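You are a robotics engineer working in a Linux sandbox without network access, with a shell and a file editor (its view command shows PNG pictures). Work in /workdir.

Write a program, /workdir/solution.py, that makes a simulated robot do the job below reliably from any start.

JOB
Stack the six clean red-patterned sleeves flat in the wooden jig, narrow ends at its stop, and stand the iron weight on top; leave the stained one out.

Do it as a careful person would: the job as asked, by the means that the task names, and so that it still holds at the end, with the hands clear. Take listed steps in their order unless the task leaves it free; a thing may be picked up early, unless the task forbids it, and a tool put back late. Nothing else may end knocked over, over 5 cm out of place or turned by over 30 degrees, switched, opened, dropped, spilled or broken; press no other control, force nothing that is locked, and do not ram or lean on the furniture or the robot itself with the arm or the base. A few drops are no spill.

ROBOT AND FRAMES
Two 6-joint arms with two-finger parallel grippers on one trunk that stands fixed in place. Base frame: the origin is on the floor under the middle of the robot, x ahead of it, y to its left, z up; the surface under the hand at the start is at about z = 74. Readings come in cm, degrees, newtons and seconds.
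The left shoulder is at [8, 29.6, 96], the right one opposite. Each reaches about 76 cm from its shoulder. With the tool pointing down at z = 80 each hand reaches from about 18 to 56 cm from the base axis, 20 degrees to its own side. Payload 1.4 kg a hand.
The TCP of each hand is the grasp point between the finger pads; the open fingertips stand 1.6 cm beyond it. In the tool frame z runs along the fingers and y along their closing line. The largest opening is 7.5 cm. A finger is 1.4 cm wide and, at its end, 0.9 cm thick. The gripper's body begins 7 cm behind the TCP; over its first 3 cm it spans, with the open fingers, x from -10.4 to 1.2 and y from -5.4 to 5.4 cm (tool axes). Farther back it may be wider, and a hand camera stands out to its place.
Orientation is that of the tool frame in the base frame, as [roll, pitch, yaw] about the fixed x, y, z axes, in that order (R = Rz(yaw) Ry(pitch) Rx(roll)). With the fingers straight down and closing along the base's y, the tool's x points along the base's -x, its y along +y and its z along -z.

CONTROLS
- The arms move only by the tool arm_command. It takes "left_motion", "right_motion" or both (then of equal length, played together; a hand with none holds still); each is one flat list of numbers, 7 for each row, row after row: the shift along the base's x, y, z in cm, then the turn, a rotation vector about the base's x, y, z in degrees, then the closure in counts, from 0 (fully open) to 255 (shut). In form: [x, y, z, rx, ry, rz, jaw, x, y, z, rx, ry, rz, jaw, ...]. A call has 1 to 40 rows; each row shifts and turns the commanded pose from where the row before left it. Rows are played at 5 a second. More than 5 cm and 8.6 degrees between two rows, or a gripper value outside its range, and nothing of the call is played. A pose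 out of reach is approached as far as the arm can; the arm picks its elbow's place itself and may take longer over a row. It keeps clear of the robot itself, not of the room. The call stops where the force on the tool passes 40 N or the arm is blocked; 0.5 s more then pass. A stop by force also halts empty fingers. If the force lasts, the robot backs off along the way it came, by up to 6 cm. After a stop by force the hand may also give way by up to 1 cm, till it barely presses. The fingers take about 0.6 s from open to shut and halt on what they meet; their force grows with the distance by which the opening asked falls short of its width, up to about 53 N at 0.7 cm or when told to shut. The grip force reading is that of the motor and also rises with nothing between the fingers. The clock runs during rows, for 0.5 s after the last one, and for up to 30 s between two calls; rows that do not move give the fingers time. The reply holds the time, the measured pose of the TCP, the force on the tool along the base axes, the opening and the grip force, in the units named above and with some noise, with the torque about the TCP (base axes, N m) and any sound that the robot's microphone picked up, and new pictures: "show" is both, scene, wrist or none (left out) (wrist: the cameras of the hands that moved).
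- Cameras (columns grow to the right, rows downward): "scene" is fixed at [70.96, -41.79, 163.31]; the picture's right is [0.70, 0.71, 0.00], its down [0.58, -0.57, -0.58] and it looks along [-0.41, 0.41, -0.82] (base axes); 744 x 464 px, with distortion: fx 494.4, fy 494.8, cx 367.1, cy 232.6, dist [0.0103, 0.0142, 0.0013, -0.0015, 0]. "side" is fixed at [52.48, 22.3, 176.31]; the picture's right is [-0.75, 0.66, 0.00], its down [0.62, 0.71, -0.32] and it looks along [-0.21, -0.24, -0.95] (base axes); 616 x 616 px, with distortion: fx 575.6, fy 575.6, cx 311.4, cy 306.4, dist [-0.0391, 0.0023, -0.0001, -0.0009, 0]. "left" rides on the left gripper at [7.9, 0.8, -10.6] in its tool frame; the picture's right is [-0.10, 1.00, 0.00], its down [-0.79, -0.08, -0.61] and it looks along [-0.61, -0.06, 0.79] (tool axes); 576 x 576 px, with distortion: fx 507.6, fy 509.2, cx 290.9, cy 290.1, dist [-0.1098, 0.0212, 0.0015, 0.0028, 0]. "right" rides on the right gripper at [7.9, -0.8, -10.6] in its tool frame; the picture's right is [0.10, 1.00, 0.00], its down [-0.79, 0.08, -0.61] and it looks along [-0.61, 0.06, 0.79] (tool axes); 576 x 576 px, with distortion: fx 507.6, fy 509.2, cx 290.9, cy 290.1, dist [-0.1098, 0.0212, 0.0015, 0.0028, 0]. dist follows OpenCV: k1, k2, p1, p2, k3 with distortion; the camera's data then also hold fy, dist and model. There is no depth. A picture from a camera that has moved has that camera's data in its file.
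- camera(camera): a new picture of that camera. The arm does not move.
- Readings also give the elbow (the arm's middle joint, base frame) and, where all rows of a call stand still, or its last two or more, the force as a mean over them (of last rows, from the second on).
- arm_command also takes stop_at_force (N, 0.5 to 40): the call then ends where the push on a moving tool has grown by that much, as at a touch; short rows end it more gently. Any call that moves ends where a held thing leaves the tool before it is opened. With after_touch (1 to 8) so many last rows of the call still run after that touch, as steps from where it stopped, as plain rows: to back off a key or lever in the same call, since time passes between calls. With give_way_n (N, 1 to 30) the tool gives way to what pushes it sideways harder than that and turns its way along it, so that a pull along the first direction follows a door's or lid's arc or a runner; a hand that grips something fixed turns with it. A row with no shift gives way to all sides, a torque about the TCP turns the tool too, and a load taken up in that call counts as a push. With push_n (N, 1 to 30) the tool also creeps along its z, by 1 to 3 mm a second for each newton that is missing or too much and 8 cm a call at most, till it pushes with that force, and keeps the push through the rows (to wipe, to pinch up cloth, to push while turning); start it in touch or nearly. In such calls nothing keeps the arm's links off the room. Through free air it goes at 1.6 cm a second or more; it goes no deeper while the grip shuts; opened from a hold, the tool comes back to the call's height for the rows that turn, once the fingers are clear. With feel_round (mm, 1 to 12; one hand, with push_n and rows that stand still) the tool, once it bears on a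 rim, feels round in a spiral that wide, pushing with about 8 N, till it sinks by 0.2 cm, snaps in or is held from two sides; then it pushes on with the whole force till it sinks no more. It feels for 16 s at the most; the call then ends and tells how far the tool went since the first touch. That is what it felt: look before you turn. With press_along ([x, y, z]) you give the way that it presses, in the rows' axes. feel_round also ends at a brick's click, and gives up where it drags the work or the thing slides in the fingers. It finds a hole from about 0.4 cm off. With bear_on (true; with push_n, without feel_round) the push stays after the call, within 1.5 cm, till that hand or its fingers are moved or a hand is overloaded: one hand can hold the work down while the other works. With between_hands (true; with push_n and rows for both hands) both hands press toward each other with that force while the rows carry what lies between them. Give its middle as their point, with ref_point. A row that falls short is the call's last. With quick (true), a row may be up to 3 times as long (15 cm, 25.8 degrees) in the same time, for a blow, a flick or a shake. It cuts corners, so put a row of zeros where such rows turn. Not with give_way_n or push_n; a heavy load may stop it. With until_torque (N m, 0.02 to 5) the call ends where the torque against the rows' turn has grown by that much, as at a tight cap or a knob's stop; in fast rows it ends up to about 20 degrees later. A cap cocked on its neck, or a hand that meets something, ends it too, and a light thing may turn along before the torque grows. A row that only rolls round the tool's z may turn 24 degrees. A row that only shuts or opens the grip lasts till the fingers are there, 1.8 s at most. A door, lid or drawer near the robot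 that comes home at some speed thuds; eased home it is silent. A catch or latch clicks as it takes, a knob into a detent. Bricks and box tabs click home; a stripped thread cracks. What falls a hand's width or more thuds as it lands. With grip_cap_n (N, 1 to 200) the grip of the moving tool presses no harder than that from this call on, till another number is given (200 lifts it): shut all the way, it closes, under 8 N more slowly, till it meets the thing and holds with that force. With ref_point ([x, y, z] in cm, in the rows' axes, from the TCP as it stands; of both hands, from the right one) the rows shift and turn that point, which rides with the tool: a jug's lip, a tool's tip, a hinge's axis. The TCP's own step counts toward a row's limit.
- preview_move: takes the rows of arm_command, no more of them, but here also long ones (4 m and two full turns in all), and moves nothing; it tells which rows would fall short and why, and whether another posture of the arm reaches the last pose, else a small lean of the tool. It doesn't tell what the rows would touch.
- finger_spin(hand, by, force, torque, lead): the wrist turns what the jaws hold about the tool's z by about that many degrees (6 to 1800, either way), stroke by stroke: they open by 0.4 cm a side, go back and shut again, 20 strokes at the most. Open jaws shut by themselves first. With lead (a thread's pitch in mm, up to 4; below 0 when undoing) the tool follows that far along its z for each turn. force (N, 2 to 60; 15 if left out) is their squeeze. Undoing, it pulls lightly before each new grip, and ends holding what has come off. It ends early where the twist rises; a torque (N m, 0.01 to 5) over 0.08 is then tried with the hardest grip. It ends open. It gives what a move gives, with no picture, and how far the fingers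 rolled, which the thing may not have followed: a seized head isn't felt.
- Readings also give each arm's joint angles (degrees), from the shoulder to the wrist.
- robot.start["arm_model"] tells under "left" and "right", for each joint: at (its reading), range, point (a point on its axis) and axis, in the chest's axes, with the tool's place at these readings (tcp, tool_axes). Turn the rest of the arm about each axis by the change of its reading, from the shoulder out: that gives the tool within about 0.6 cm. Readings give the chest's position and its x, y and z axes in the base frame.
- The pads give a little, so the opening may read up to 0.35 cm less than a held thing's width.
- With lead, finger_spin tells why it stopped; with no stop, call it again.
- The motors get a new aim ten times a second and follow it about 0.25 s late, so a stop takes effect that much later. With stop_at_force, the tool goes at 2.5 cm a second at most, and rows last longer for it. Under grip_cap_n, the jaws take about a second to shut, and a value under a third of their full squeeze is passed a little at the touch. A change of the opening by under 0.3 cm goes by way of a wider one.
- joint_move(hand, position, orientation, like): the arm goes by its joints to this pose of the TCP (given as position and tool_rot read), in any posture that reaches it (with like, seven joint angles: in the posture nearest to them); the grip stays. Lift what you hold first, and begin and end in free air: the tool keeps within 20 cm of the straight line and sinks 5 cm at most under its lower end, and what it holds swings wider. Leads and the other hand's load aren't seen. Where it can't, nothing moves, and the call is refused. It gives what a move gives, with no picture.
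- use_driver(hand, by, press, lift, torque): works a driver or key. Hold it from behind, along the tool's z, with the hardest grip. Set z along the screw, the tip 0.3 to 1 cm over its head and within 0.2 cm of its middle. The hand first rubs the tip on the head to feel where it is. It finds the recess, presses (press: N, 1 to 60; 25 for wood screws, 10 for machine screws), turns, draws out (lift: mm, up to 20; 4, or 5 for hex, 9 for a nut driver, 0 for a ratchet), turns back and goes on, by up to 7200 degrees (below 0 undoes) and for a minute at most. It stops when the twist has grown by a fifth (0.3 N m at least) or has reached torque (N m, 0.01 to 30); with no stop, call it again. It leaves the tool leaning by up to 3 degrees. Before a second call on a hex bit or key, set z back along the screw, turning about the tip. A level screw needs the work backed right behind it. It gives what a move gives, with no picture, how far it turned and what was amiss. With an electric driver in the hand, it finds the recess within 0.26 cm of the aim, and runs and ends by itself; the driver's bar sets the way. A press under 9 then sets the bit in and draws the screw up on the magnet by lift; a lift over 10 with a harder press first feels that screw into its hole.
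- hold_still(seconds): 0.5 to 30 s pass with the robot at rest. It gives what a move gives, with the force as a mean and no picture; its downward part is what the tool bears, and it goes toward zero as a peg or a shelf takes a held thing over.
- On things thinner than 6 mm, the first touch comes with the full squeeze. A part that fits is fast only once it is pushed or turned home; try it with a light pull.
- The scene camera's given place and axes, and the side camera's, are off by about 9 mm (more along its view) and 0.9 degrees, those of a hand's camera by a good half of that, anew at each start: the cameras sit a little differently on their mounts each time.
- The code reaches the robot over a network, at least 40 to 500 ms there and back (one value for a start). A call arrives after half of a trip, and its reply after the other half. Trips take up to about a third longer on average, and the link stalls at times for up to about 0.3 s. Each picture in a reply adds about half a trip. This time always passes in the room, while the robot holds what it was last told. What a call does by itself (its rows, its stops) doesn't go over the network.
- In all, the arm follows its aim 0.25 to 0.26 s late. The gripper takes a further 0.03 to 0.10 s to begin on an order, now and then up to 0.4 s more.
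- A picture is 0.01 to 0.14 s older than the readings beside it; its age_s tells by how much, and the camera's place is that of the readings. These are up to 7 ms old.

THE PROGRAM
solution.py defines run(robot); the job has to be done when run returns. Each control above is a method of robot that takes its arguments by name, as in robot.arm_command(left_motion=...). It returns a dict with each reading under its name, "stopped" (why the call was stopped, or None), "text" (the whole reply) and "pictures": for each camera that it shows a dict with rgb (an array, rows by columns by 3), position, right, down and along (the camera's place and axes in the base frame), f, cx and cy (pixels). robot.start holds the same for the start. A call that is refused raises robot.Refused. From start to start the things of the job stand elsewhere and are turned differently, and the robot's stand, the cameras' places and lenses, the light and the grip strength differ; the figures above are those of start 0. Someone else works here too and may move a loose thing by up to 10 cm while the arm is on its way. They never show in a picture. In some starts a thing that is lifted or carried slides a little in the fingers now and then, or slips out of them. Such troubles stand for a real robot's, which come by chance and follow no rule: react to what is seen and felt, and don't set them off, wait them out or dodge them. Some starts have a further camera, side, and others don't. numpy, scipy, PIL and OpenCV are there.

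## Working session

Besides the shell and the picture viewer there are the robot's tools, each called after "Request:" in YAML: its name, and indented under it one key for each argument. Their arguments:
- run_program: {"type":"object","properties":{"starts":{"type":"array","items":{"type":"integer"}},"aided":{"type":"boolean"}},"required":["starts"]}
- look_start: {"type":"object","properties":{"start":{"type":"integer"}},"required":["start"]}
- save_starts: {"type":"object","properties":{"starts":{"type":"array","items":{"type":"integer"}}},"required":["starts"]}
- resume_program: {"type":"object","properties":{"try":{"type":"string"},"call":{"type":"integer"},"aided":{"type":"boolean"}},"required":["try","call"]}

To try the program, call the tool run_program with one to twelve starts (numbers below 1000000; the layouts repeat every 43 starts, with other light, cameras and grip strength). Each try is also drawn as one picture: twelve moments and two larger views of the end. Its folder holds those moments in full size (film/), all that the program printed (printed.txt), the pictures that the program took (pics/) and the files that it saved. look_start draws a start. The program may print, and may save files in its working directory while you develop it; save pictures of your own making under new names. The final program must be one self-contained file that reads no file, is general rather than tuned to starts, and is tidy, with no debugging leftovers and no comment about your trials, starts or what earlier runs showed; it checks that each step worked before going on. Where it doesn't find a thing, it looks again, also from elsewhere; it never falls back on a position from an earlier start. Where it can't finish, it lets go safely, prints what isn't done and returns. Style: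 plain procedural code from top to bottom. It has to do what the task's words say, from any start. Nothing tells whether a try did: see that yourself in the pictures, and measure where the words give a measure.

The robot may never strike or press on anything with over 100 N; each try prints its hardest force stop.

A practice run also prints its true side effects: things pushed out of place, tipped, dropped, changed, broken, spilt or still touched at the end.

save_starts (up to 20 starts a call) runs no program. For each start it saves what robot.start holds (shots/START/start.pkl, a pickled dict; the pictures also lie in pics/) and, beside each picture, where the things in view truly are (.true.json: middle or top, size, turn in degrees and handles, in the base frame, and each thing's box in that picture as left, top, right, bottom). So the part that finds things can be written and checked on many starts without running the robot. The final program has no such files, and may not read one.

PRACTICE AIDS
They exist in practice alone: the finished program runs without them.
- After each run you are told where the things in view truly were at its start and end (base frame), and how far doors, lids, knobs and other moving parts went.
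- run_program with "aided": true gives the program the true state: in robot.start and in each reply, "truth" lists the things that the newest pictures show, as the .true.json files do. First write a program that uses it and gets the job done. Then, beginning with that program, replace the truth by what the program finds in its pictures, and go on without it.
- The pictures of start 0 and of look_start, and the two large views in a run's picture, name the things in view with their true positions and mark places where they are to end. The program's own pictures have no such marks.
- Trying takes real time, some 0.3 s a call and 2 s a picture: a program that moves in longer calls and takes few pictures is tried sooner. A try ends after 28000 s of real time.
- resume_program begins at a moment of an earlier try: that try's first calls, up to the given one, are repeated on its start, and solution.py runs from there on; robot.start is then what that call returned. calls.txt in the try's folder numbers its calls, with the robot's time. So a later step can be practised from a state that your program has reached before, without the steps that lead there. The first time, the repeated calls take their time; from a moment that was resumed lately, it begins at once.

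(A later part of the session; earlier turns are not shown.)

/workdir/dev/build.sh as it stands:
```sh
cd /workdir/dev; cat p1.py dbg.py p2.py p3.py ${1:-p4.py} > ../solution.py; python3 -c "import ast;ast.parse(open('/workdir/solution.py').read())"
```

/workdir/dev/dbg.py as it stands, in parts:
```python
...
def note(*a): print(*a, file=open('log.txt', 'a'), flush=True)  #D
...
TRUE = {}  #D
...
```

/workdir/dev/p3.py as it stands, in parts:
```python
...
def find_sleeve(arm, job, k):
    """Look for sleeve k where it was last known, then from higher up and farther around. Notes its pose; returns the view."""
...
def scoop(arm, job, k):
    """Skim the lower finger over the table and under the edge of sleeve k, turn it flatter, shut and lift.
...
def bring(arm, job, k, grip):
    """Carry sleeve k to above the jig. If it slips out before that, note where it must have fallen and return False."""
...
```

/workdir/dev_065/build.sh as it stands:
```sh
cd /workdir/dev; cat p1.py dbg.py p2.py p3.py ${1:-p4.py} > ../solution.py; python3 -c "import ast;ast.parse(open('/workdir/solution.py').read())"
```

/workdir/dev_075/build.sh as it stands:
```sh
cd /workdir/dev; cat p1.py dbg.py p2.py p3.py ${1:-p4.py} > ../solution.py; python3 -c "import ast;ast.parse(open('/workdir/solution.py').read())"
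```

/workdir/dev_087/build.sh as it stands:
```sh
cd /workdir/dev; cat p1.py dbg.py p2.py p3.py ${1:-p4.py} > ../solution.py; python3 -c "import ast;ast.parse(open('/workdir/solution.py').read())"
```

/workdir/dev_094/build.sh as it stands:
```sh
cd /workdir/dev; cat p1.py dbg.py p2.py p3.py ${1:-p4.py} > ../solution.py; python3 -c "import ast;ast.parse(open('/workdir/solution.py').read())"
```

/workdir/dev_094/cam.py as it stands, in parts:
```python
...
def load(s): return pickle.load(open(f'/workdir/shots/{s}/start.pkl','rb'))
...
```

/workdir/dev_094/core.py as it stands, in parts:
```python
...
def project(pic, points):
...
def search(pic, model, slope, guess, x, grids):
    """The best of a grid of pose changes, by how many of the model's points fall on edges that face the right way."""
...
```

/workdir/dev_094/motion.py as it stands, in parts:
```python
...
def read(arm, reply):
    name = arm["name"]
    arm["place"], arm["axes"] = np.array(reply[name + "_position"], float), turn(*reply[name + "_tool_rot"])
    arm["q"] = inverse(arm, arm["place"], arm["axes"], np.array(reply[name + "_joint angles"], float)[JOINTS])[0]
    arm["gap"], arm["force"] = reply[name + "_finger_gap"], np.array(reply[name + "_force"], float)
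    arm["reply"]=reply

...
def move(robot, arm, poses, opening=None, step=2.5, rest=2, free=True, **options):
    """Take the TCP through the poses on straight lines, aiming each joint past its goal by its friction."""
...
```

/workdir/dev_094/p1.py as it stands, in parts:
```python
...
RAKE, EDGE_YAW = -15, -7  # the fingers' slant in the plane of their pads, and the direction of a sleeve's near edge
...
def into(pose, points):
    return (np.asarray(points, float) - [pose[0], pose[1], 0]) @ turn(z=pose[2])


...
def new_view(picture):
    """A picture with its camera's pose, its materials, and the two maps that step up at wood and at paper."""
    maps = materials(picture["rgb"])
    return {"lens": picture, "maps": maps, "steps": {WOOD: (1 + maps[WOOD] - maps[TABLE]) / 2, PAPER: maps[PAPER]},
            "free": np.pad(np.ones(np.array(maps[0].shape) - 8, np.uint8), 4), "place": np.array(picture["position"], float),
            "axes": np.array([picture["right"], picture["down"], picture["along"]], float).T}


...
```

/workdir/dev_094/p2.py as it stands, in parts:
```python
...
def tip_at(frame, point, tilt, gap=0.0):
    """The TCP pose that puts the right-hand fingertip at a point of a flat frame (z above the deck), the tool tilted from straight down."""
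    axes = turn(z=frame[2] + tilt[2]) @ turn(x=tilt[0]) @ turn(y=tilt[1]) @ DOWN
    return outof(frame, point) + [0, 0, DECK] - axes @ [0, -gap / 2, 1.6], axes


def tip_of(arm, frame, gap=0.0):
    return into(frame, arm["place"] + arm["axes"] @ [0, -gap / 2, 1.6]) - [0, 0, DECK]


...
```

```bash
cd /workdir; python3 - <<'EOF'
import glob,cv2,numpy as np,pickle,re
rows=[]
for s in (111,135,143,112):
    d='runs/098_start%d/'%s; t=[]
    for st in ('shut','way2','low'):
        t.append(cv2.imread(sorted(glob.glob(d+'v*_%s.jpg'%st))[-1]))
    L=open(d+'log.txt').read(); n=int(re.search(r'dump (\d+)',L[L.rindex('HELD low'):])[1])
    t.append(pickle.load(open(d+'d%02d.pkl'%n,'rb'))[0]['reply']['pictures']['right']['rgb'][...,::-1])
    rows.append(np.hstack([cv2.resize(x[:300,130:370],(240,300)) for x in t]))
cv2.imwrite('dev/a.png',np.vstack([np.hstack(rows[:2]),np.hstack(rows[2:])]))
EOF
for s in 111 135 143; do grep "HELD" runs/098_start$s/log.txt | tail -4 | cut -c6-175;  grep "TRUE laid" runs/098_start$s/log.txt | tail -2 | cut -c6-200; done
```

```text
HELD before tip [ 8.5 23.   7.9] NN [-0.7 28.1 -0.1] NF [-0.8 33.7  0. ] WN [26.  25.1  0. ] WF [26.  37.1  0. ] C [12.9 31.   0. ] top 0.1
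HELD shut tip [14.5 29.2  1.5] NN [-0.5 29.6  1.1] NF [-0.6 35.1  0.2] WN [26.4 27.2  1.5] WF [26. 39.  0.] C [13.  32.7  0.4] top 1.7
HELD way2 tip [16.6 -4.1  3.4] NN [ 1.7 -4.   3.7] NF [1.5 1.5 2.9] WN [28.3 -6.7  2. ] WF [28.   5.1  0.5] C [15.2 -0.9  2.3] top 3.7
HELD low 0.15 tip [15.1 -3.6  2.7] NN [ 0.2 -3.6  2.5] NF [-0.1  1.9  1.8] WN [26.8 -5.9  1.5] WF [26.6  6.   0.5] C [13.7 -0.3  1.6] top 2.9
TRUE laid [ 0.1 -0.5  0. ] z0.6 [-0.  -0.5  0.6] z0.5 [-0.1 -0.5  0.2] z0.4 [-0.1 -0.5  0. ] z0.3 [-0.1  0.2 -1.1] z0.3
TRUE laid [-0.1 -0.6  1.3] z1.5 [ 0.1 -0.5  0.2] z0.6 [-0.  -0.5  0.6] z0.5 [-0.1 -0.5  0.2] z0.4 [-0.1 -0.5  0. ] z0.3 [-0.1  0.2 -1.1] z0.3
HELD before tip [ 8.2 23.3  8.2] NN [-0.4 27.9  0. ] NF [-0.4 33.5  0. ] WN [26.4 24.6  0. ] WF [26.4 36.6  0. ] C [13.3 30.6  0. ] top 0.1
HELD shut tip [14.9 28.   1.9] NN [-0.1 28.9  1.3] NF [-0.1 34.4  0.3] WN [26.6 25.9  1. ] WF [26.6 37.8  0. ] C [13.6 31.7  0.4] top 1.5
HELD way2 tip [16.4 -3.9  3.7] NN [ 1.4 -4.1  2.7] NF [1.1 1.1 0.7] WN [28.  -5.5  4.8] WF [27.6  5.9  0.9] C [14.9 -0.7  2. ] top 4.8
HELD low 0.15 tip [15.3 -3.5  2.7] NN [ 0.3 -3.4  2.4] NF [-0.   1.8  0.6] WN [27.  -5.3  3.5] WF [26.6  6.3  0.6] C [13.8 -0.2  1.4] top 3.5
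TRUE laid [-0.1 -0.4  1.1] z0.4 [-0.1 -0.2  0.9] z0.4 [ 0.1  0.  -0.6] z0.6 [-0.1  0.  -0.2] z0.5 [-0.1  0.4  0.2] z0.3
TRUE laid [ 0.  -0.5  1.1] z1.7 [-0.1 -0.4  1.1] z0.4 [-0.1 -0.2  0.6] z0.4 [ 0.1  0.  -0.6] z0.6 [-0.1  0.  -0.2] z0.5 [-0.1  0.4  0.2] z0.3
HELD before tip [ 7.3 23.8  8.1] NN [-0.9 28.3 -0.1] NF [-0.9 33.9  0. ] WN [25.8 24.9  0. ] WF [25.9 36.9  0. ] C [12.8 31.   0. ] top 0.1
HELD shut tip [14.4 28.6  1.8] NN [-0.8 29.8  1.5] NF [-0.9 35.3  0.3] WN [25.9 26.5  1.4] WF [25.9 38.3  0. ] C [12.8 32.4  0.5] top 1.8
HELD way2 tip [16.3 -4.   3.2] NN [ 1.2 -4.   2.6] NF [1.  1.2 0.7] WN [27.8 -6.6  2.8] WF [27.6  5.1  0.5] C [14.7 -1.   1.7] top 3.8
HELD low 0.17 tip [15.  -3.5  2.5] NN [-0.  -3.3  2.8] NF [-0.1  2.   0.9] WN [26.4 -5.9  3. ] WF [26.4  5.9  0.5] C [13.4 -0.3  1.6] top 3.0
TRUE laid [-0.1 -0.6  1.7] z0.5 [-0.1 -0.5  0.6] z0.4 [-0.1 -0.5  0.6] z0.4 [-0.1 -0.3  0.2] z0.5 [-0.1 -0.2  0.2] z0.2
TRUE laid [-0.  -0.5  0.2] z1.3 [-0.1 -0.5  1.6] z0.4 [-0.1 -0.5  0.9] z0.4 [-0.  -0.5  0.6] z0.4 [-0.1 -0.2  0.2] z0.2 [-0.1 -0.1  1.3] z0.5
```

View /workdir/dev/a.png

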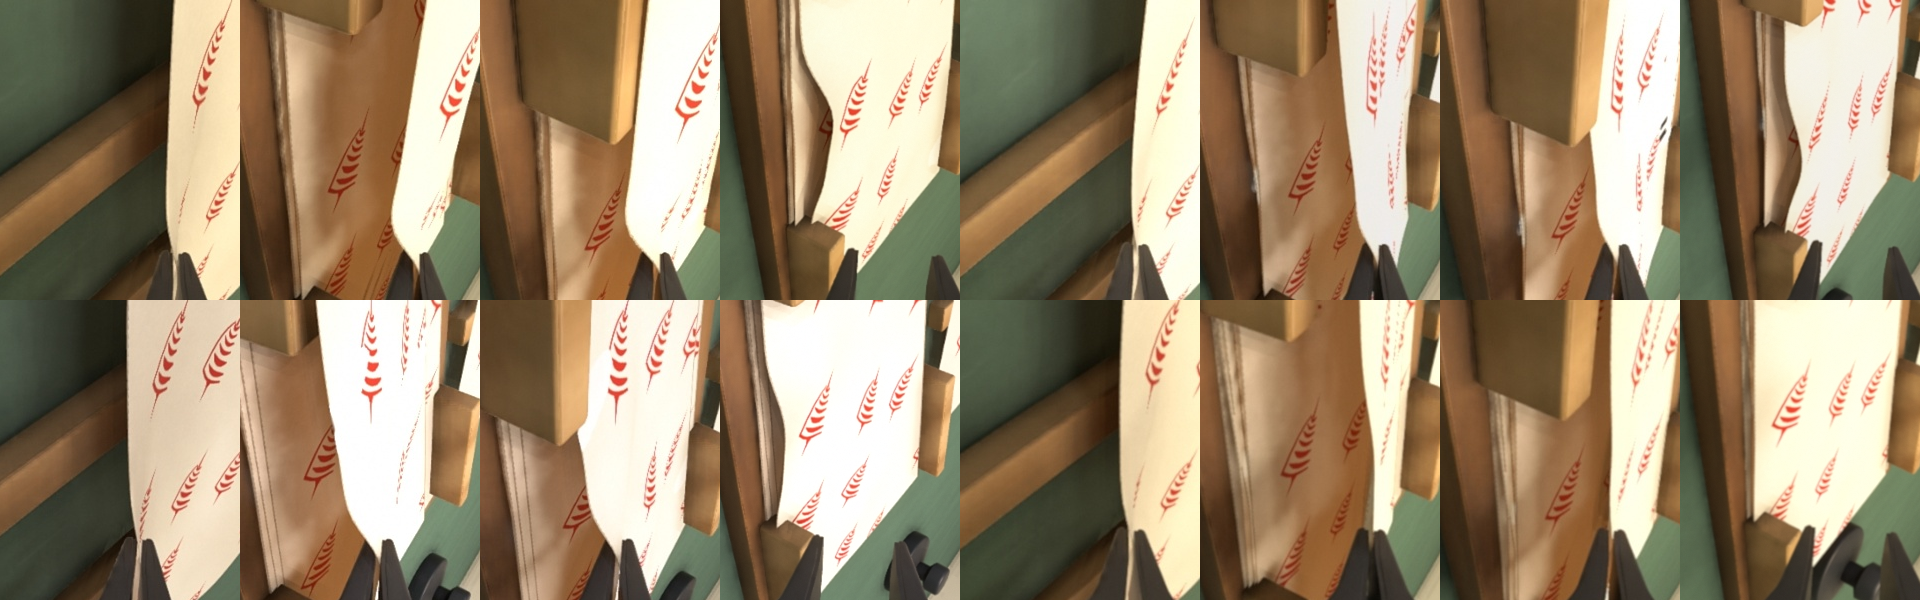

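```bash
cd /workdir
for s in 111 135 143; do python3 - $s <<'EOF'
import re,sys
s=sys.argv[1]; L=open('/workdir/runs/098_start%s/log.txt'%s).read(); h=L[:L.rindex('HELD before')]
m=list(re.finditer(r'mv r t (\S+) .*\n   dump (\d+)',h))[-1]
print(s,m[1],m[2],[l.strip() for l in open('/workdir/runs/098_start%s/calls.txt'%s) if abs(float(l.split()[1])-float(m[1]))<0.5])
EOF
done
cat > dev/p4_lay3.py <<'EOF'


def shot(arm, job, tag):
    rep = arm['robot'].camera(camera='scene'); a = rep['pictures']['scene']['rgb'][..., ::-1]
    u, v = project(new_view(rep['pictures']['scene']), arm['place'] + [0, 2, -3]).astype(int)
    a = cv2.resize(cv2.copyMakeBorder(a, 200, 200, 200, 200, 0)[v + 200 - 80:v + 200 + 80, u + 200 - 80:u + 200 + 80], (260, 260), interpolation=cv2.INTER_CUBIC)
    b = cv2.resize(arm['robot'].camera(camera='right')['pictures']['right']['rgb'][:340, 70:410, ::-1], (260, 260))
    SHOTS.append(np.vstack([a, b])); cv2.putText(SHOTS[-1], tag, (3, 14), 0, 0.5, (255, 0, 0), 1); cv2.imwrite('shots.jpg', np.hstack(SHOTS))
    ts = {tuple(t['centre']): t for t in rep['truth'] if 'sleeve' in t['name'] and t['name'][0] == 'r'}.values()
    t = max(ts, key=lambda t: t['centre'][2])
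    J = V['J']; c = (into(J, t['corners']) - [0, 0, 75]).round(1)
    note('   CORN', tag, 'tip', tip_of(arm, job['jig']).round(1), 'C', (into(J, t['centre']) - [0, 0, 75]).round(1), 'top %.1f' % (t['top_z'] - 75), *sorted(c, key=lambda p: (p[0] > c[:, 0].mean(), p[1])))


SHOTS, V = [], dict(dx=0, dy=0, dz=0, yaw=0, k=6, look=())
def run(robot):
    import pickle
    V.update(eval(open('/workdir/dev/variant.txt').read())); note('VARIANT', open('/workdir/dev/variant.txt').read().strip())
    arm, job = pickle.load(open('/workdir/runs/' + V['dump'], 'rb')); k = V['k']
    arm["robot"] = robot; TRUE['J'] = np.array(V['J'])
    read(arm, robot.start)
    see = lambda tag: shot(arm, job, tag) if tag in V['look'] else None
    find_sleeve(arm, job, k)
    grip = scoop(arm, job, k); see('up')
    bring(arm, job, k, grip); see('above')
    way = V.get('way', [(4, -3, 8.5, 72), (2.5, -5, 5.5, 67), (1.0, -4.0, 3.4, 63), (-0.4, -3.5, 2.5, 61)]) + [(-0.4, -6.8, 2.5, 61), (-0.4, -7.5, 5, 61)]
    way = [tip_at(job["jig"], (grip + x + V['dx'], y + V['dy'], z + V['dz']), (tilt, RAKE, EDGE_YAW + V['yaw'])) for x, y, z, tilt in way]
    for n, pose in enumerate(way[:-3]):
        move(arm, [pose], step=1.5, rest=int(n == len(way) - 4)); see('way%d' % n)
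    move(arm, way[-3:-2], step=0.8); see('low')
    move(arm, [], 2, rest=3)
    move(arm, way[-2:], step=1.2, rest=2)
    shot(arm, job, 'out')
EOF
sh dev/build.sh p4_lay3.py
```

```text
111 403.9 40 ['260 403.9 s arm_command']
135 495.6 42 ['268 495.6 s arm_command']
143 395.3 40 ['259 395.3 s arm_command']
```

```bash
cd /workdir; echo "dict(dump='098_start111/d40.pkl', J=(30.1,-14.6,0), look=('up','above','way0','way1','way2','low'))" > dev/variant.txt
```

```text
(no output)
```

Request:
resume_program:
  try: "098_start111"
  call: 260
  aided: true

```text
start 111: the program crashed; ended at 401 s after 6 calls; force stops 17, the hardest at 65 N; side effects: chase key tipped; chase key was pushed out of place; chase key was pushed out of place; picture: runs/099_start111/film.png
truly, at the start (base frame, cm): red-patterned sleeve middle [43.4, 44.2, 75.0]; red-patterned sleeve middle [43.7, 36.9, 75.0]; red-patterned sleeve middle [44.0, 30.1, 75.0]; red-patterned sleeve middle [43.4, 22.9, 75.0]; red-patterned sleeve middle [44.0, 9.0, 75.0]; red-patterned sleeve middle [43.4, 1.9, 75.0]; round iron weight middle [63.6, -21.0, 76.3], turned 118.0 degrees; stained red-patterned sleeve middle [43.7, 16.2, 75.0]; steel printing frame middle [36.0, -49.5, 74.9], turned -90.0 degrees; red locking key middle [33.5, -32.0, 75.0], turned -83.0 degrees; red locking key middle [41.5, -32.0, 75.0], turned -98.0 degrees; letter r block middle [52.8, -43.0, 75.2], turned -96.0 degrees; spit picture block middle [52.8, -36.5, 75.2], turned -2.0 degrees; letter a block middle [52.8, -30.0, 75.2], turned -87.0 degrees; yellow spacing bar middle [38.5, -67.0, 74.6], turned 2.0 degrees; letter a block middle [60.5, -41.1, 75.2], turned 88.0 degrees
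truly, at the end (base frame, cm): red-patterned sleeve middle [43.4, 44.1, 75.0]; red-patterned sleeve middle [43.5, 36.7, 75.0]; red-patterned sleeve middle [44.0, 17.9, 75.0]; red-patterned sleeve middle [42.7, 13.1, 75.3]; red-patterned sleeve middle [43.3, -14.9, 75.6]; red-patterned sleeve middle [43.5, -14.8, 75.2]; round iron weight middle [63.6, -21.0, 76.3], turned 118.0 degrees; stained red-patterned sleeve middle [43.1, 6.2, 75.3]; letter a block middle [52.8, -30.0, 75.2], turned -87.0 degrees; red locking key middle [41.3, -33.3, 74.7], turned -99.0 degrees; letter m block middle [60.5, -30.0, 75.2], turned -94.0 degrees
Traceback (most recent call last):
  File "solution.py", line 964, in run
    find_sleeve(arm, job, k)
    ~~~~~~~~~~~^^^^^^^^^^^^^
  File "solution.py", line 688, in find_sleeve
    raise Unfinished("sleeve %d of the row is not found" % (k + 1))
<run_path>.Unfinished: sleeve 7 of the row is not found
```

```bash
cd /workdir; grep "CORN\|HELD\|shut\|sleeve" runs/099*/log.txt | cut -c1-170; cp runs/099*/shots.jpg dev/a.jpg
```

```text
   sleeve 6 [-0.94 27.92  2.19] [-0.   -0.02  0.1   0.29 -0.03  0.03] 0 [0. 1.] blot 0.0
   sleeve 6 [ 0.36 34.4  -7.63] [ 0.3   0.16 -0.76 -1.5   0.87  0.36] 149 [0.27 0.62] blot 0.0
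   sleeve 6 [ 0.47 33.95 -7.17] [ 0.29  0.09 -0.55 -1.9   0.51  0.16] 131 [0.3  0.63] blot 0.0cp: cannot stat 'runs/099*/shots.jpg': No such file or directory
```

View /workdir/dev/a.jpg

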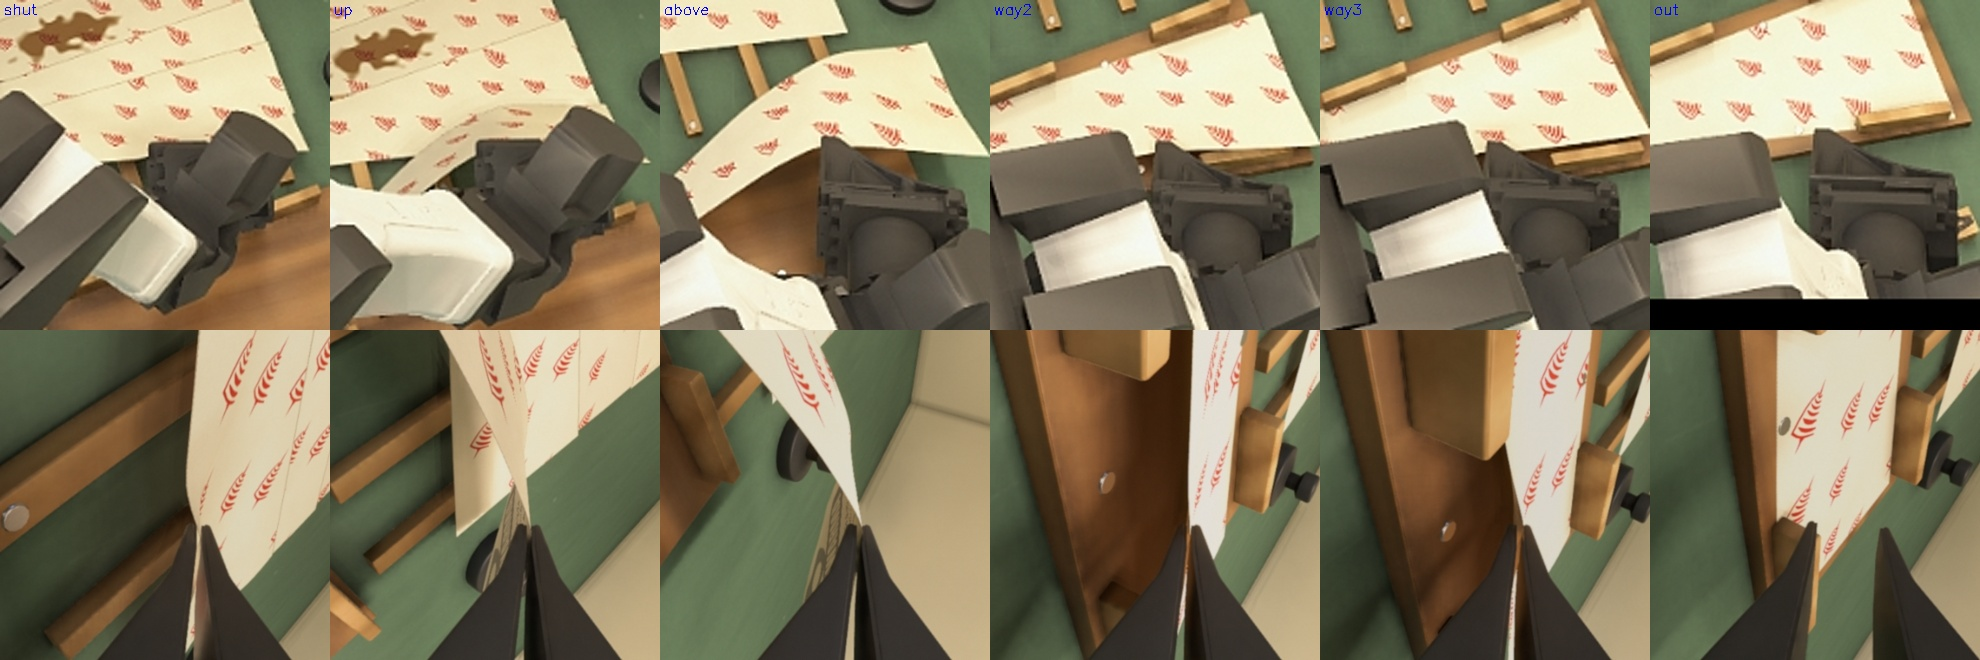

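```bash
cd /workdir && sh dev/build.sh && wc -l solution.py && cat dev/build.sh
```

```text
1154 solution.py
cd /workdir/dev; cat p1.py dbg.py p2.py p3.py ${1:-p4.py} > ../solution.py; python3 -c "import ast;ast.parse(open('/workdir/solution.py').read())"
```

```bash
cd /workdir && cat dev/p3.py
```

```text
# ---------------------------------------------------------------- looking

def things(job, without=None, margin=1.0):
    """The fixtures and the paper that may hide them; the sleeves on the rails are drawn larger by the margin."""
    parts = fixtures(job["jig"]) + [sleeve(pose, DECK, margin) for k, pose in job["row"].items() if k != without]
    return parts + [solid(job["jig"], (0, 30), (-4, -8.3), (4, 8.3), DECK, DECK + 0.2, PAPER)] * (job["stacked"] > 0)


def fixed_edges(job):
    return range(len(fixtures(job["jig"])))


def new_job(jig):
    """The jig, and where on the rails beside it to look for the sleeves, the topmost first."""
    return {"jig": jig, "row": {k: absolute(jig, (0.2, y, 0)) for k, y in enumerate(ROW)}, "stacked": 0, "doubt": 8, "skim": 0.17}


def survey(view):
    """Where the scene camera sees the jig with the row of sleeves."""
    jig = np.array([28.0, -17.0, 0.0])
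    for grids, gap in (([span(18, 1), span(25, 1), span(12, 4)], 3), ([span(1, 0.25), span(1, 0.25), span(3, 0.5)], 1.5)):
        solids = things(new_job(jig), margin=0)
        jig = search(view, outline(view, solids, range(len(solids)), 1.5), jig, grids, gap)
    return jig


def find_camera(view, arm, job, share, depth):
    """The change of the hand's believed pose that fits the view to the fixtures; None if they aren't recognised.

    It is sought ever farther off, in as many searches as depth; a hand that is not yet located is also tried tilted each way."""
    solids, centre, best = things(job, margin=0), np.r_[arm["place"][:2], 0], (0, None)
    edges = outline(view, solids, range(len(solids)), 0.8)
    searches = [(0, 1, 0, 7, 0.5), (1.5, 0.3, 0, 7, 0.7), (5, 0.5, 4, 12, 1.5)]
    searches, tilts = (searches[:depth], [np.zeros(3)]) if arm["located"] else (searches[2:], [np.zeros(3), *ring(5, 0, 6)])
    for (room, step, yaw, gap, doubt), tilt in itertools.product(searches, tilts):
        seen = search(shifted(view, arm["place"], np.r_[0, 0, 0, tilt]), edges, centre, [span(room, step), span(room, step), span(yaw, 4)], gap)
        first = np.r_[(centre - seen)[:2], 0, rotvec(turn(z=-seen[2]) @ spin(tilt))]
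        ranges = [reach for reach in (30, 18, 10, 6, 4) if reach < 40 * doubt]
        change, _, count, shares = fit(view, arm["place"], (doubt, 3 * doubt), ranges, things(job), fixed_edges(job), first)
        note('   cam', first[[0, 1, 5]], change, count, round(shares[0], 2))  #D
        likely = np.linalg.norm(arm["place"] + change[:3] - forward(arm, arm["motors"])[0]) < job["doubt"]
        if likely and count > 1.1 * best[0] and count >= 40 and shares[0] > share:
            best = count, change
            if shares[0] > 0.85:
                break
    return best[1]


def look(arm, job, share=0.65, depth=3):
    """Correct the arm's bias by its camera's picture. Returns the corrected view, or None."""
    view = hand_view(arm)
    dump(arm, job)  #D
    change = find_camera(view, arm, job, share, depth)
    if change is None:
        snap('nolook')  #D
        return None
    view = shifted(view, arm["place"], change)
    correct(arm, change)
    arm["located"] = True
    return view


def look_at_jig(arm, job, x=8, pitch=0, heights=(9, 13, 17)):
    """Rise clear of the robot's body, and look along the jig from above this x."""
    for height in heights:
        place, axes = tip_at(job["jig"], (x, -3, height), (40, pitch, -14))
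        risen = arm["place"] + [0, 0, max(0, place[2] - arm["place"][2])], arm["axes"]
        view = look(arm, job) if move(arm, [risen, (place, axes)], 7.5, rest=2, show="wrist") else None
        if view is not None:
            return view
    raise Unfinished("the jig is not recognised")


def find_jig(right):
    """Find the jig from above, then place it where the right arm's readings have it."""
    seen = survey(scene_view(right["robot"]))
    look_at_jig(right, new_job(seen), heights=(13, 17, 21))
    shift = np.r_[(forward(right, right["motors"])[0] - right["place"])[:2], 0]
    correct(right, np.r_[shift, 0, 0, 0])
    job = dict(new_job(seen + shift), doubt=3.5, scene_shift=shift)
    move(right, [tip_at(job["jig"], (15, -7.5, 5), (61, RAKE, EDGE_YAW))], 2, rest=2, show="wrist")
    look(right, job, depth=2)
    job["bias at jig"] = right["bias"]
    return job


def find_sleeve(arm, job, k):
    """Look for sleeve k where it was last known, then from higher up and farther around. Notes its pose; returns the view."""
    middle = absolute(job["row"][k], (14, 0, 0))
    for height, grids, gap in ((9, (span(2.5, 0.25), span(3, 0.25), span(12, 1)), 6), (14, (span(6, 0.5), span(8, 0.5), span(32, 2)), 9),
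                               (19, (span(10, 0.5), span(14, 0.5), span(45, 3)), 9)):
        if arm["name"] == "right":
            spot = tip_at(middle * [1, 1, 0], (-5, -8 - (height - 9) / 2, height), (44, 0, -14))
        else:
            spot = tip_at(np.r_[middle[0], middle[1] - 1, min(bearing(arm, middle), -15)], (-9, 0, height + 1), (0, 0, 0))
        move(arm, [spot], 7.5, rest=2, show="wrist")
        view = look(arm, job) or hand_view(arm)
        solids = things(job, without=k)
        edges = outline(view, solids + [sleeve(job["row"][k], DECK + 0.03)], [len(solids)], 0.7)
        pose = absolute(search(view, edges, middle, grids, gap), (-14, 0, 0))
        change, pose, _, shares = fit(view, arm["place"], (0.3, 0.9), (10, 6, 4, 4), solids, fixed_edges(job), pose=pose)
        note('   sleeve', k, relative(job["jig"], pose), change, _, np.round(shares, 2), 'blot', blot(view, pose)); snap('sleeve%d' % k)  #D
        if min(shares) > 0.65:
            view = shifted(view, arm["place"], change)
            correct(arm, change)
            job["row"][k] = pose
            return view
    raise Unfinished("sleeve %d of the row is not found" % (k + 1))


# ---------------------------------------------------------------- sleeves

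def lift_off(arm, axes):
    """Raise the fingertips off a sleeve. If they have caught in it, open and shut them, however slowly they go, until they come loose."""
    low = arm["place"]
    for k, opening in enumerate((0, 1, 3, 7.5, 0, 7.5)):
        for _ in range(25):
            move(arm, [(low + [0, 0, 2.2 if k else 3], axes)], opening, step=2, rest=8 * (k > 0), free=False)
            if arm["place"][2] > low[2] + 1.3:
                return
            note('   HOOKED', opening)  #D
            if abs(arm["gap"] - opening) < 0.4:
                break
    raise Unfinished("the %s hand has caught in a sleeve" % arm["name"])


def drag(arm, start, goal, point, level, press):
    """Put the shut fingertips on a point of a sleeve at about this level, press, and slide it from one flat pose to another.

    The hand is turned to keep its camera off the robot's body, and presses less deep near the shoulder, where the arm is stiffer.
    Returns the share of the way that the fingertips made."""
    way = outof(goal, point) - outof(start, point)
    midway = outof(start, point) + way / 2
    inward = 1 if arm["name"] == "right" else -1
    heading = inward * max(inward * bearing(arm, midway), 75 * ramp(midway[0], 36.5, 26.5)) - start[2]
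    press *= min(1, np.linalg.norm(from_shoulder(arm, midway)) / 39) ** 1.5
    for lean in range(8, 48, 8):
        tilt = (0, -lean, heading)
        x, y, z = np.add(point, [0, 0, level]) + turn(z=heading) @ turn(y=-lean) @ [0.2, 0, 0]
        if all(reaches(arm, tip_at(pose, (x, y, z + 4), tilt)) for pose in (start, goal)):
            break
    note('   drag', relative(start, goal), point, tilt)  #D
    move(arm, [tip_at(start, (x, y, z + 5), tilt)], 0, rest=0)
    arrive(arm, tip_at(start, (x, y, z + arm["level"] + 1.4), tilt), 0.5)
    arm["level"] = touch(arm, start, (x, y, z + arm["level"] - 0.7), tilt) - z
    z += arm["level"]
    ahead, length = -press * give(arm, way), np.linalg.norm(way)
    origin, (x, y, _) = arm["place"], tip_of(arm, start)
    for share in (1, 1, 1, 1) if length < 4 else (0.2, 0.6, 1, 1):
        place, axes = tip_at(start + share * (goal - start), (x, y, z), tilt)
        sliding = move(arm, [(place + ahead, axes)], step=1.2, free=False) and tip_of(arm, start)[2] > z - 0.6
        short = (place - arm["place"]) * [1, 1, 0]
        note('     short', short, arm['force'])  #D
        snagged = np.linalg.norm(short) > 2.2 or np.linalg.norm(arm["force"][:2]) > 20
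        if snagged or not sliding or share == 1 and np.linalg.norm(short) < 0.25 + 0.07 * length:
            break
        ahead += 0.7 * short
    made = (arm["place"] - origin) @ way / length ** 2
    lift_off(arm, axes)
    return made


def slide(left, job, k, y):
    """Slide sleeve k along the rails in short legs, until it lies square and this far from the jig.

    It may swivel under the fingertips, so they press on the rail from which that would straighten it.
    They also work it a little toward the robot, away from what stands beyond its wide end. Once stuck, they press elsewhere."""
    jig, slack, stuck = job["jig"], 1, 0
    for _ in range(14):
        find_sleeve(left, job, k)
        start = relative(jig, job["row"][k])
        middle, yaw = outof(start, (14, 0, 0))[1], start[2]
        rest = abs(y - middle)
        if rest < 1.3 * slack and abs(yaw) < 6 * slack:
            withdraw(left)
            return
        slack += 0.3 * (rest < 4)
        way = np.copysign(max(rest / (rest // 10 + 1), abs(yaw) / 4 - 2.5), y - middle)
        inward = np.clip(start[0] + 0.8, -0.5, 0.7)
        rail = RAILS[2 if stuck % 2 or -30 < np.sign(way) * yaw < -8 else 1] + inward / 2
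        crossing = start[1] + (rail - start[0]) * np.tan(np.radians(yaw))
        point = into(start, (rail, crossing + np.sign(way) * (1.5, 2.7, -1.2)[stuck % 3], 0))
        goal = absolute(jig, (rail - inward - point[0], middle + way, 0))
        made = drag(left, job["row"][k], goal, point, 0, 0.9 if stuck else 1.2)
        job["row"][k] = job["row"][k] + min(made, 1) * (goal - job["row"][k])
        stuck += made < 0.4
        note('   made', round(made, 2), 'STUCK' * bool(made < 0.4))  #D
        truth(left["robot"], 'dragged', 8, 70)  #D
    raise Unfinished("sleeve %d of the row does not slide" % (k + 1))


def scoop_site(job, k):
    """Where the near edge of sleeve k crosses between the middle rails, and the yaw of a finger pad along that edge."""
    x, y, yaw = relative(job["jig"], absolute(job["row"][k], (15.5, -5.3, 0)))
    return absolute(job["jig"], (np.clip(x, 14.0, 15.4), y, 0)), EDGE_YAW + yaw


def scoop(arm, job, k):
    """Skim the lower finger over the table and under the edge of sleeve k, turn it flatter, shut and lift.

    Returns how far from its narrow end the sleeve is held, or None. After a miss it will skim lower, after a jam on the table higher."""
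    site, yaw = scoop_site(job, k)
    upright, flat = (30, RAKE, yaw), (52, RAKE, yaw)
    held(arm, job, 'before')  #D
    move(arm, [tip_at(site, p, upright, SCOOP_GAP) for p in ((-0.5, -1.2, 4.5), (0, -0.7, 1.6))], SCOOP_GAP, step=2)
    table = touch(arm, site, (0, -0.7, -1.4), upright, SCOOP_GAP)
    for y, z in ((-1.2, 0.28), (-0.4, 0.13), (0.4, 0.03), (1.5, 0)):
        move(arm, [tip_at(site, (0, y, table + job["skim"] + z), upright, SCOOP_GAP)], step=0.5, free=y < 1)
        note('   slid', tip_of(arm, site, SCOOP_GAP) - [0, 0, table])  #D
        if tip_of(arm, site, SCOOP_GAP)[1] < min(y - 1, -0.3):
            move(arm, [tip_at(site, (0, -2, z), upright, SCOOP_GAP) for z in (0.5, 4.5)], step=1.2, rest=0)
            job["skim"] += 0.08
            note('   JAM')  #D
            return None
    grip = tip_of(arm, job["row"][k], SCOOP_GAP)[0]
    move(arm, [tip_at(site, (0, 2.1, table + 1.0), flat, SCOOP_GAP)], step=1.2, rest=0)
    move(arm, [], 0, rest=4)
    note('   shut', round(grip, 2), tip_of(arm, job["row"][k]), arm["gap"])  #D
    held(arm, job, 'shut')  #D
    job["row"][k] = job["row"][k] + [0, 1, 0]
    move(arm, [tip_at(site, p, flat) for p in ((0, 2.5, 4), (0, 0, 10))], step=2, rest=0)
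    if arm["gap"] > HELD:
        return grip
    job["skim"] = max(0, job["skim"] - 0.06)
    return None


def bring(arm, job, k, grip):
    """Carry sleeve k to above the jig. If it slips out before that, note where it must have fallen and return False."""
    believe(arm, job["bias at jig"])
    here, above = tip_of(arm, job["jig"]), np.array([grip + 4, 0.5, 13])
    count = int(here[1] / 10) + 1
    for share in np.arange(1, count + 1) / count:
        move(arm, [tip_at(job["jig"], here + share * (above - here), (52 + 20 * share, RAKE, EDGE_YAW))], step=2.5, rest=0)
        x, y, _ = tip_of(arm, job["jig"])
        if arm["gap"] <= HELD and y > 4:
            job["row"][k] = absolute(job["jig"], (x - grip, y + 6, 0))
            return False
    del job["row"][k]
    return True


def lay(arm, job, grip):
    """Bring the held sleeve down between the fences, a little back where they are wider apart, and slide it up to the stop.

    It keeps to the near side: an edge on a near fence can be tucked in, but paper pushed into a far fence kinks."""
    way = [(4, -3, 8.5, 72), (2.5, -5, 5.5, 67), (1.0, -4.0, 3.4, 63), (-0.4, -3.5, 2.5, 61), (-0.4, -6.8, 2.5, 61), (-0.4, -7.5, 5, 61)]
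    way = [tip_at(job["jig"], (grip + x, y, z), (tilt, RAKE, EDGE_YAW)) for x, y, z, tilt in way]
    move(arm, way[:3], step=1.5)
    held(arm, job, 'way2')  #D
    move(arm, way[3:4], step=0.8)
    held(arm, job, 'low %.2f' % arm['gap'])  #D
    move(arm, [], 2, rest=3)
    move(arm, way[4:], step=1.2, rest=2, show="wrist")
    job["stacked"] += 1
    if look(arm, job, 0.87, depth=1) is not None:
        job["bias at jig"] = arm["bias"]
    truth(arm["robot"], 'laid', -99, 9)  #D


def paper_share(view, job, x, y, z):
    """The share of paper along lines of points in the jig's frame."""
    points = outof(job["jig"], np.stack(np.broadcast_arrays(x, y, z), -1))
    seen = shows(view, points)
    note('     seen', seen.sum(-1).ravel())  #D
    return (sample(view["maps"][PAPER], project(view, points)) * seen).sum(-1) / np.maximum(seen.sum(-1), 6)


def stack_faults(view, job):
    """How much of each fence's top is under paper, by side and end, and how far the paper stands out at the wide end.

    A raised corner seems to stand out too, so the part of that end counts that does so least."""
    x = np.linspace(*FENCES.T, 16, axis=1)
    covered = paper_share(view, job, x, np.reshape([-1, 1], (2, 1, 1)) * (3.85 + 0.12 * x), FENCE_TOP)
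    lines = np.broadcast_arrays(np.arange(24, 34, 0.1), span(4, 1)[:, None], DECK + 0.04 * job["stacked"] + 0.15)
    ends = 24 + 0.1 * (sample(view["maps"][PAPER], project(view, outof(job["jig"], np.dstack(lines)))) > 0.5).sum(1)
    note('   faults', covered.ravel(), ends - 26.75)  #D
    return covered, np.percentile(ends, 25) - 26.75


def on_stop(right, job):
    """Whether a narrow end has ridden up onto the stop."""
    share = paper_share(look_at_jig(right, job, 3, 22, (10, 13, 17)), job, -0.3, span(2.7, 0.3), FENCE_TOP)
    note('   on stop', share); snap('stop')  #D
    return share > 0.3


def tuck(arm, job, side, x, beyond):
    """Through the gap between the fences, push a sleeve's edge inward until it is this far beyond its place."""
    jig, tilt, edge = job["jig"], (0, -8, 0), 2.8 + 0.12 * x + 1.0 - beyond
    move(arm, [tip_at(jig, (15, side * 9, z), tilt) for z in (6, 1)], 0)
    deck = touch(arm, jig, (15, side * 9, -1.8), tilt) + DECK - TOP
    move(arm, [tip_at(jig, p, tilt) for p in ((15, side * 9, deck + 1), (x, side * 8.5, deck + 0.6))], step=1)
    for y in (edge + 1.2, edge):
        move(arm, [tip_at(jig, (x, side * y, deck + 0.5), tilt)], step=0.6)
    held(arm, job, 'tucked')  #D
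    move(arm, [tip_at(jig, (x, side * (edge + 1.5), deck + z), tilt) for z in (1, 6)], step=2, rest=0)


def settle(right, job):
    """Check that the top sleeve lies flat between the fences and at the stop, and nudge it until it does."""
    jig, level, tucks, drags = job["jig"], 0.1 * job["stacked"], 0, 0
    for _ in range(9):
        covered, gap = stack_faults(look_at_jig(right, job), job)
        snap('check')  #D
        if covered.max() > 0.3 + 0.05 * tucks:
            side, end = np.unravel_index(covered.argmax(), covered.shape)
            tuck(right, job, (-1, 1)[side], (12.3, 15.3)[end], 0.3 + 0.3 * tucks)
            tucks += 1
        elif on_stop(right, job):
            drag(right, jig, absolute(jig, (1.4, 0, 0)), (12, 0, 0), level, 0.7)
        elif gap > 0.4 + 0.25 * drags:
            drag(right, absolute(jig, (min(gap, 1.6), 0, 0)), absolute(jig, (-0.15, 0, 0)), (7 + 2 * (drags % 2), 0, 0), level, 0.7)
            drags += gap < 1.6
        else:
            return
        truth(right["robot"], 'nudged', -99, 9)  #D
    raise Unfinished("a sleeve does not lie flat at the stop")


def make_room(right, job):
    move(right, [tip_at(job["jig"], (8, -14, 14), (40, 0, -14))], 7.5, rest=0)


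def awkward(right, job, k):
    """Whether sleeve k lies too far off, too much askew, or too near the jig or the stained sleeve to be scooped."""
    _, y, yaw = relative(job["jig"], absolute(job["row"][k], (14, 0, 0)))
    site, edge_yaw = scoop_site(job, k)
    far = y > 47 or y > STATION + 2.5 and not reaches(right, tip_at(site, (0, 2, -0.5), (30, RAKE, edge_yaw), SCOOP_GAP), 3.5)
    return far or abs(yaw) > 15 or y < (PARKING + 11.5 if min(job["row"]) < k else PARKING - 1.5)


def stack_sleeve(right, left, job, k):
    """Take sleeve k to the jig, unless it is stained."""
    for attempt in range(10):
        if attempt in (4, 7) or awkward(right, job, k):
            make_room(right, job)
            slide(left, job, k, min(STATION, ROW[k]))
        if blot(find_sleeve(right, job, k), job["row"][k]) > 2.5:
            return
        grip = None if awkward(right, job, k) else scoop(right, job, k)
        if grip is not None and bring(right, job, k, grip):
            lay(right, job, grip)
            settle(right, job)
            return
    raise Unfinished("sleeve %d of the row could not be picked up" % (k + 1))


def stack_sleeves(right, left, job):
    """Stack the clean sleeves from the top of the row down. The stained one is slid off those under it, and back afterward."""
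    left["home"] = np.array([32, job["jig"][1] + 54, 99]), DOWN
    withdraw(left)
    for k in range(len(ROW)):
        note('SLEEVE', k)  #D
        stack_sleeve(right, left, job, k)
        if k in job["row"] and k < len(ROW) - 1:
            make_room(right, job)
            slide(left, job, k, PARKING)
    make_room(right, job)
    for k in job["row"]:
        slide(left, job, k, ROW[k])
```

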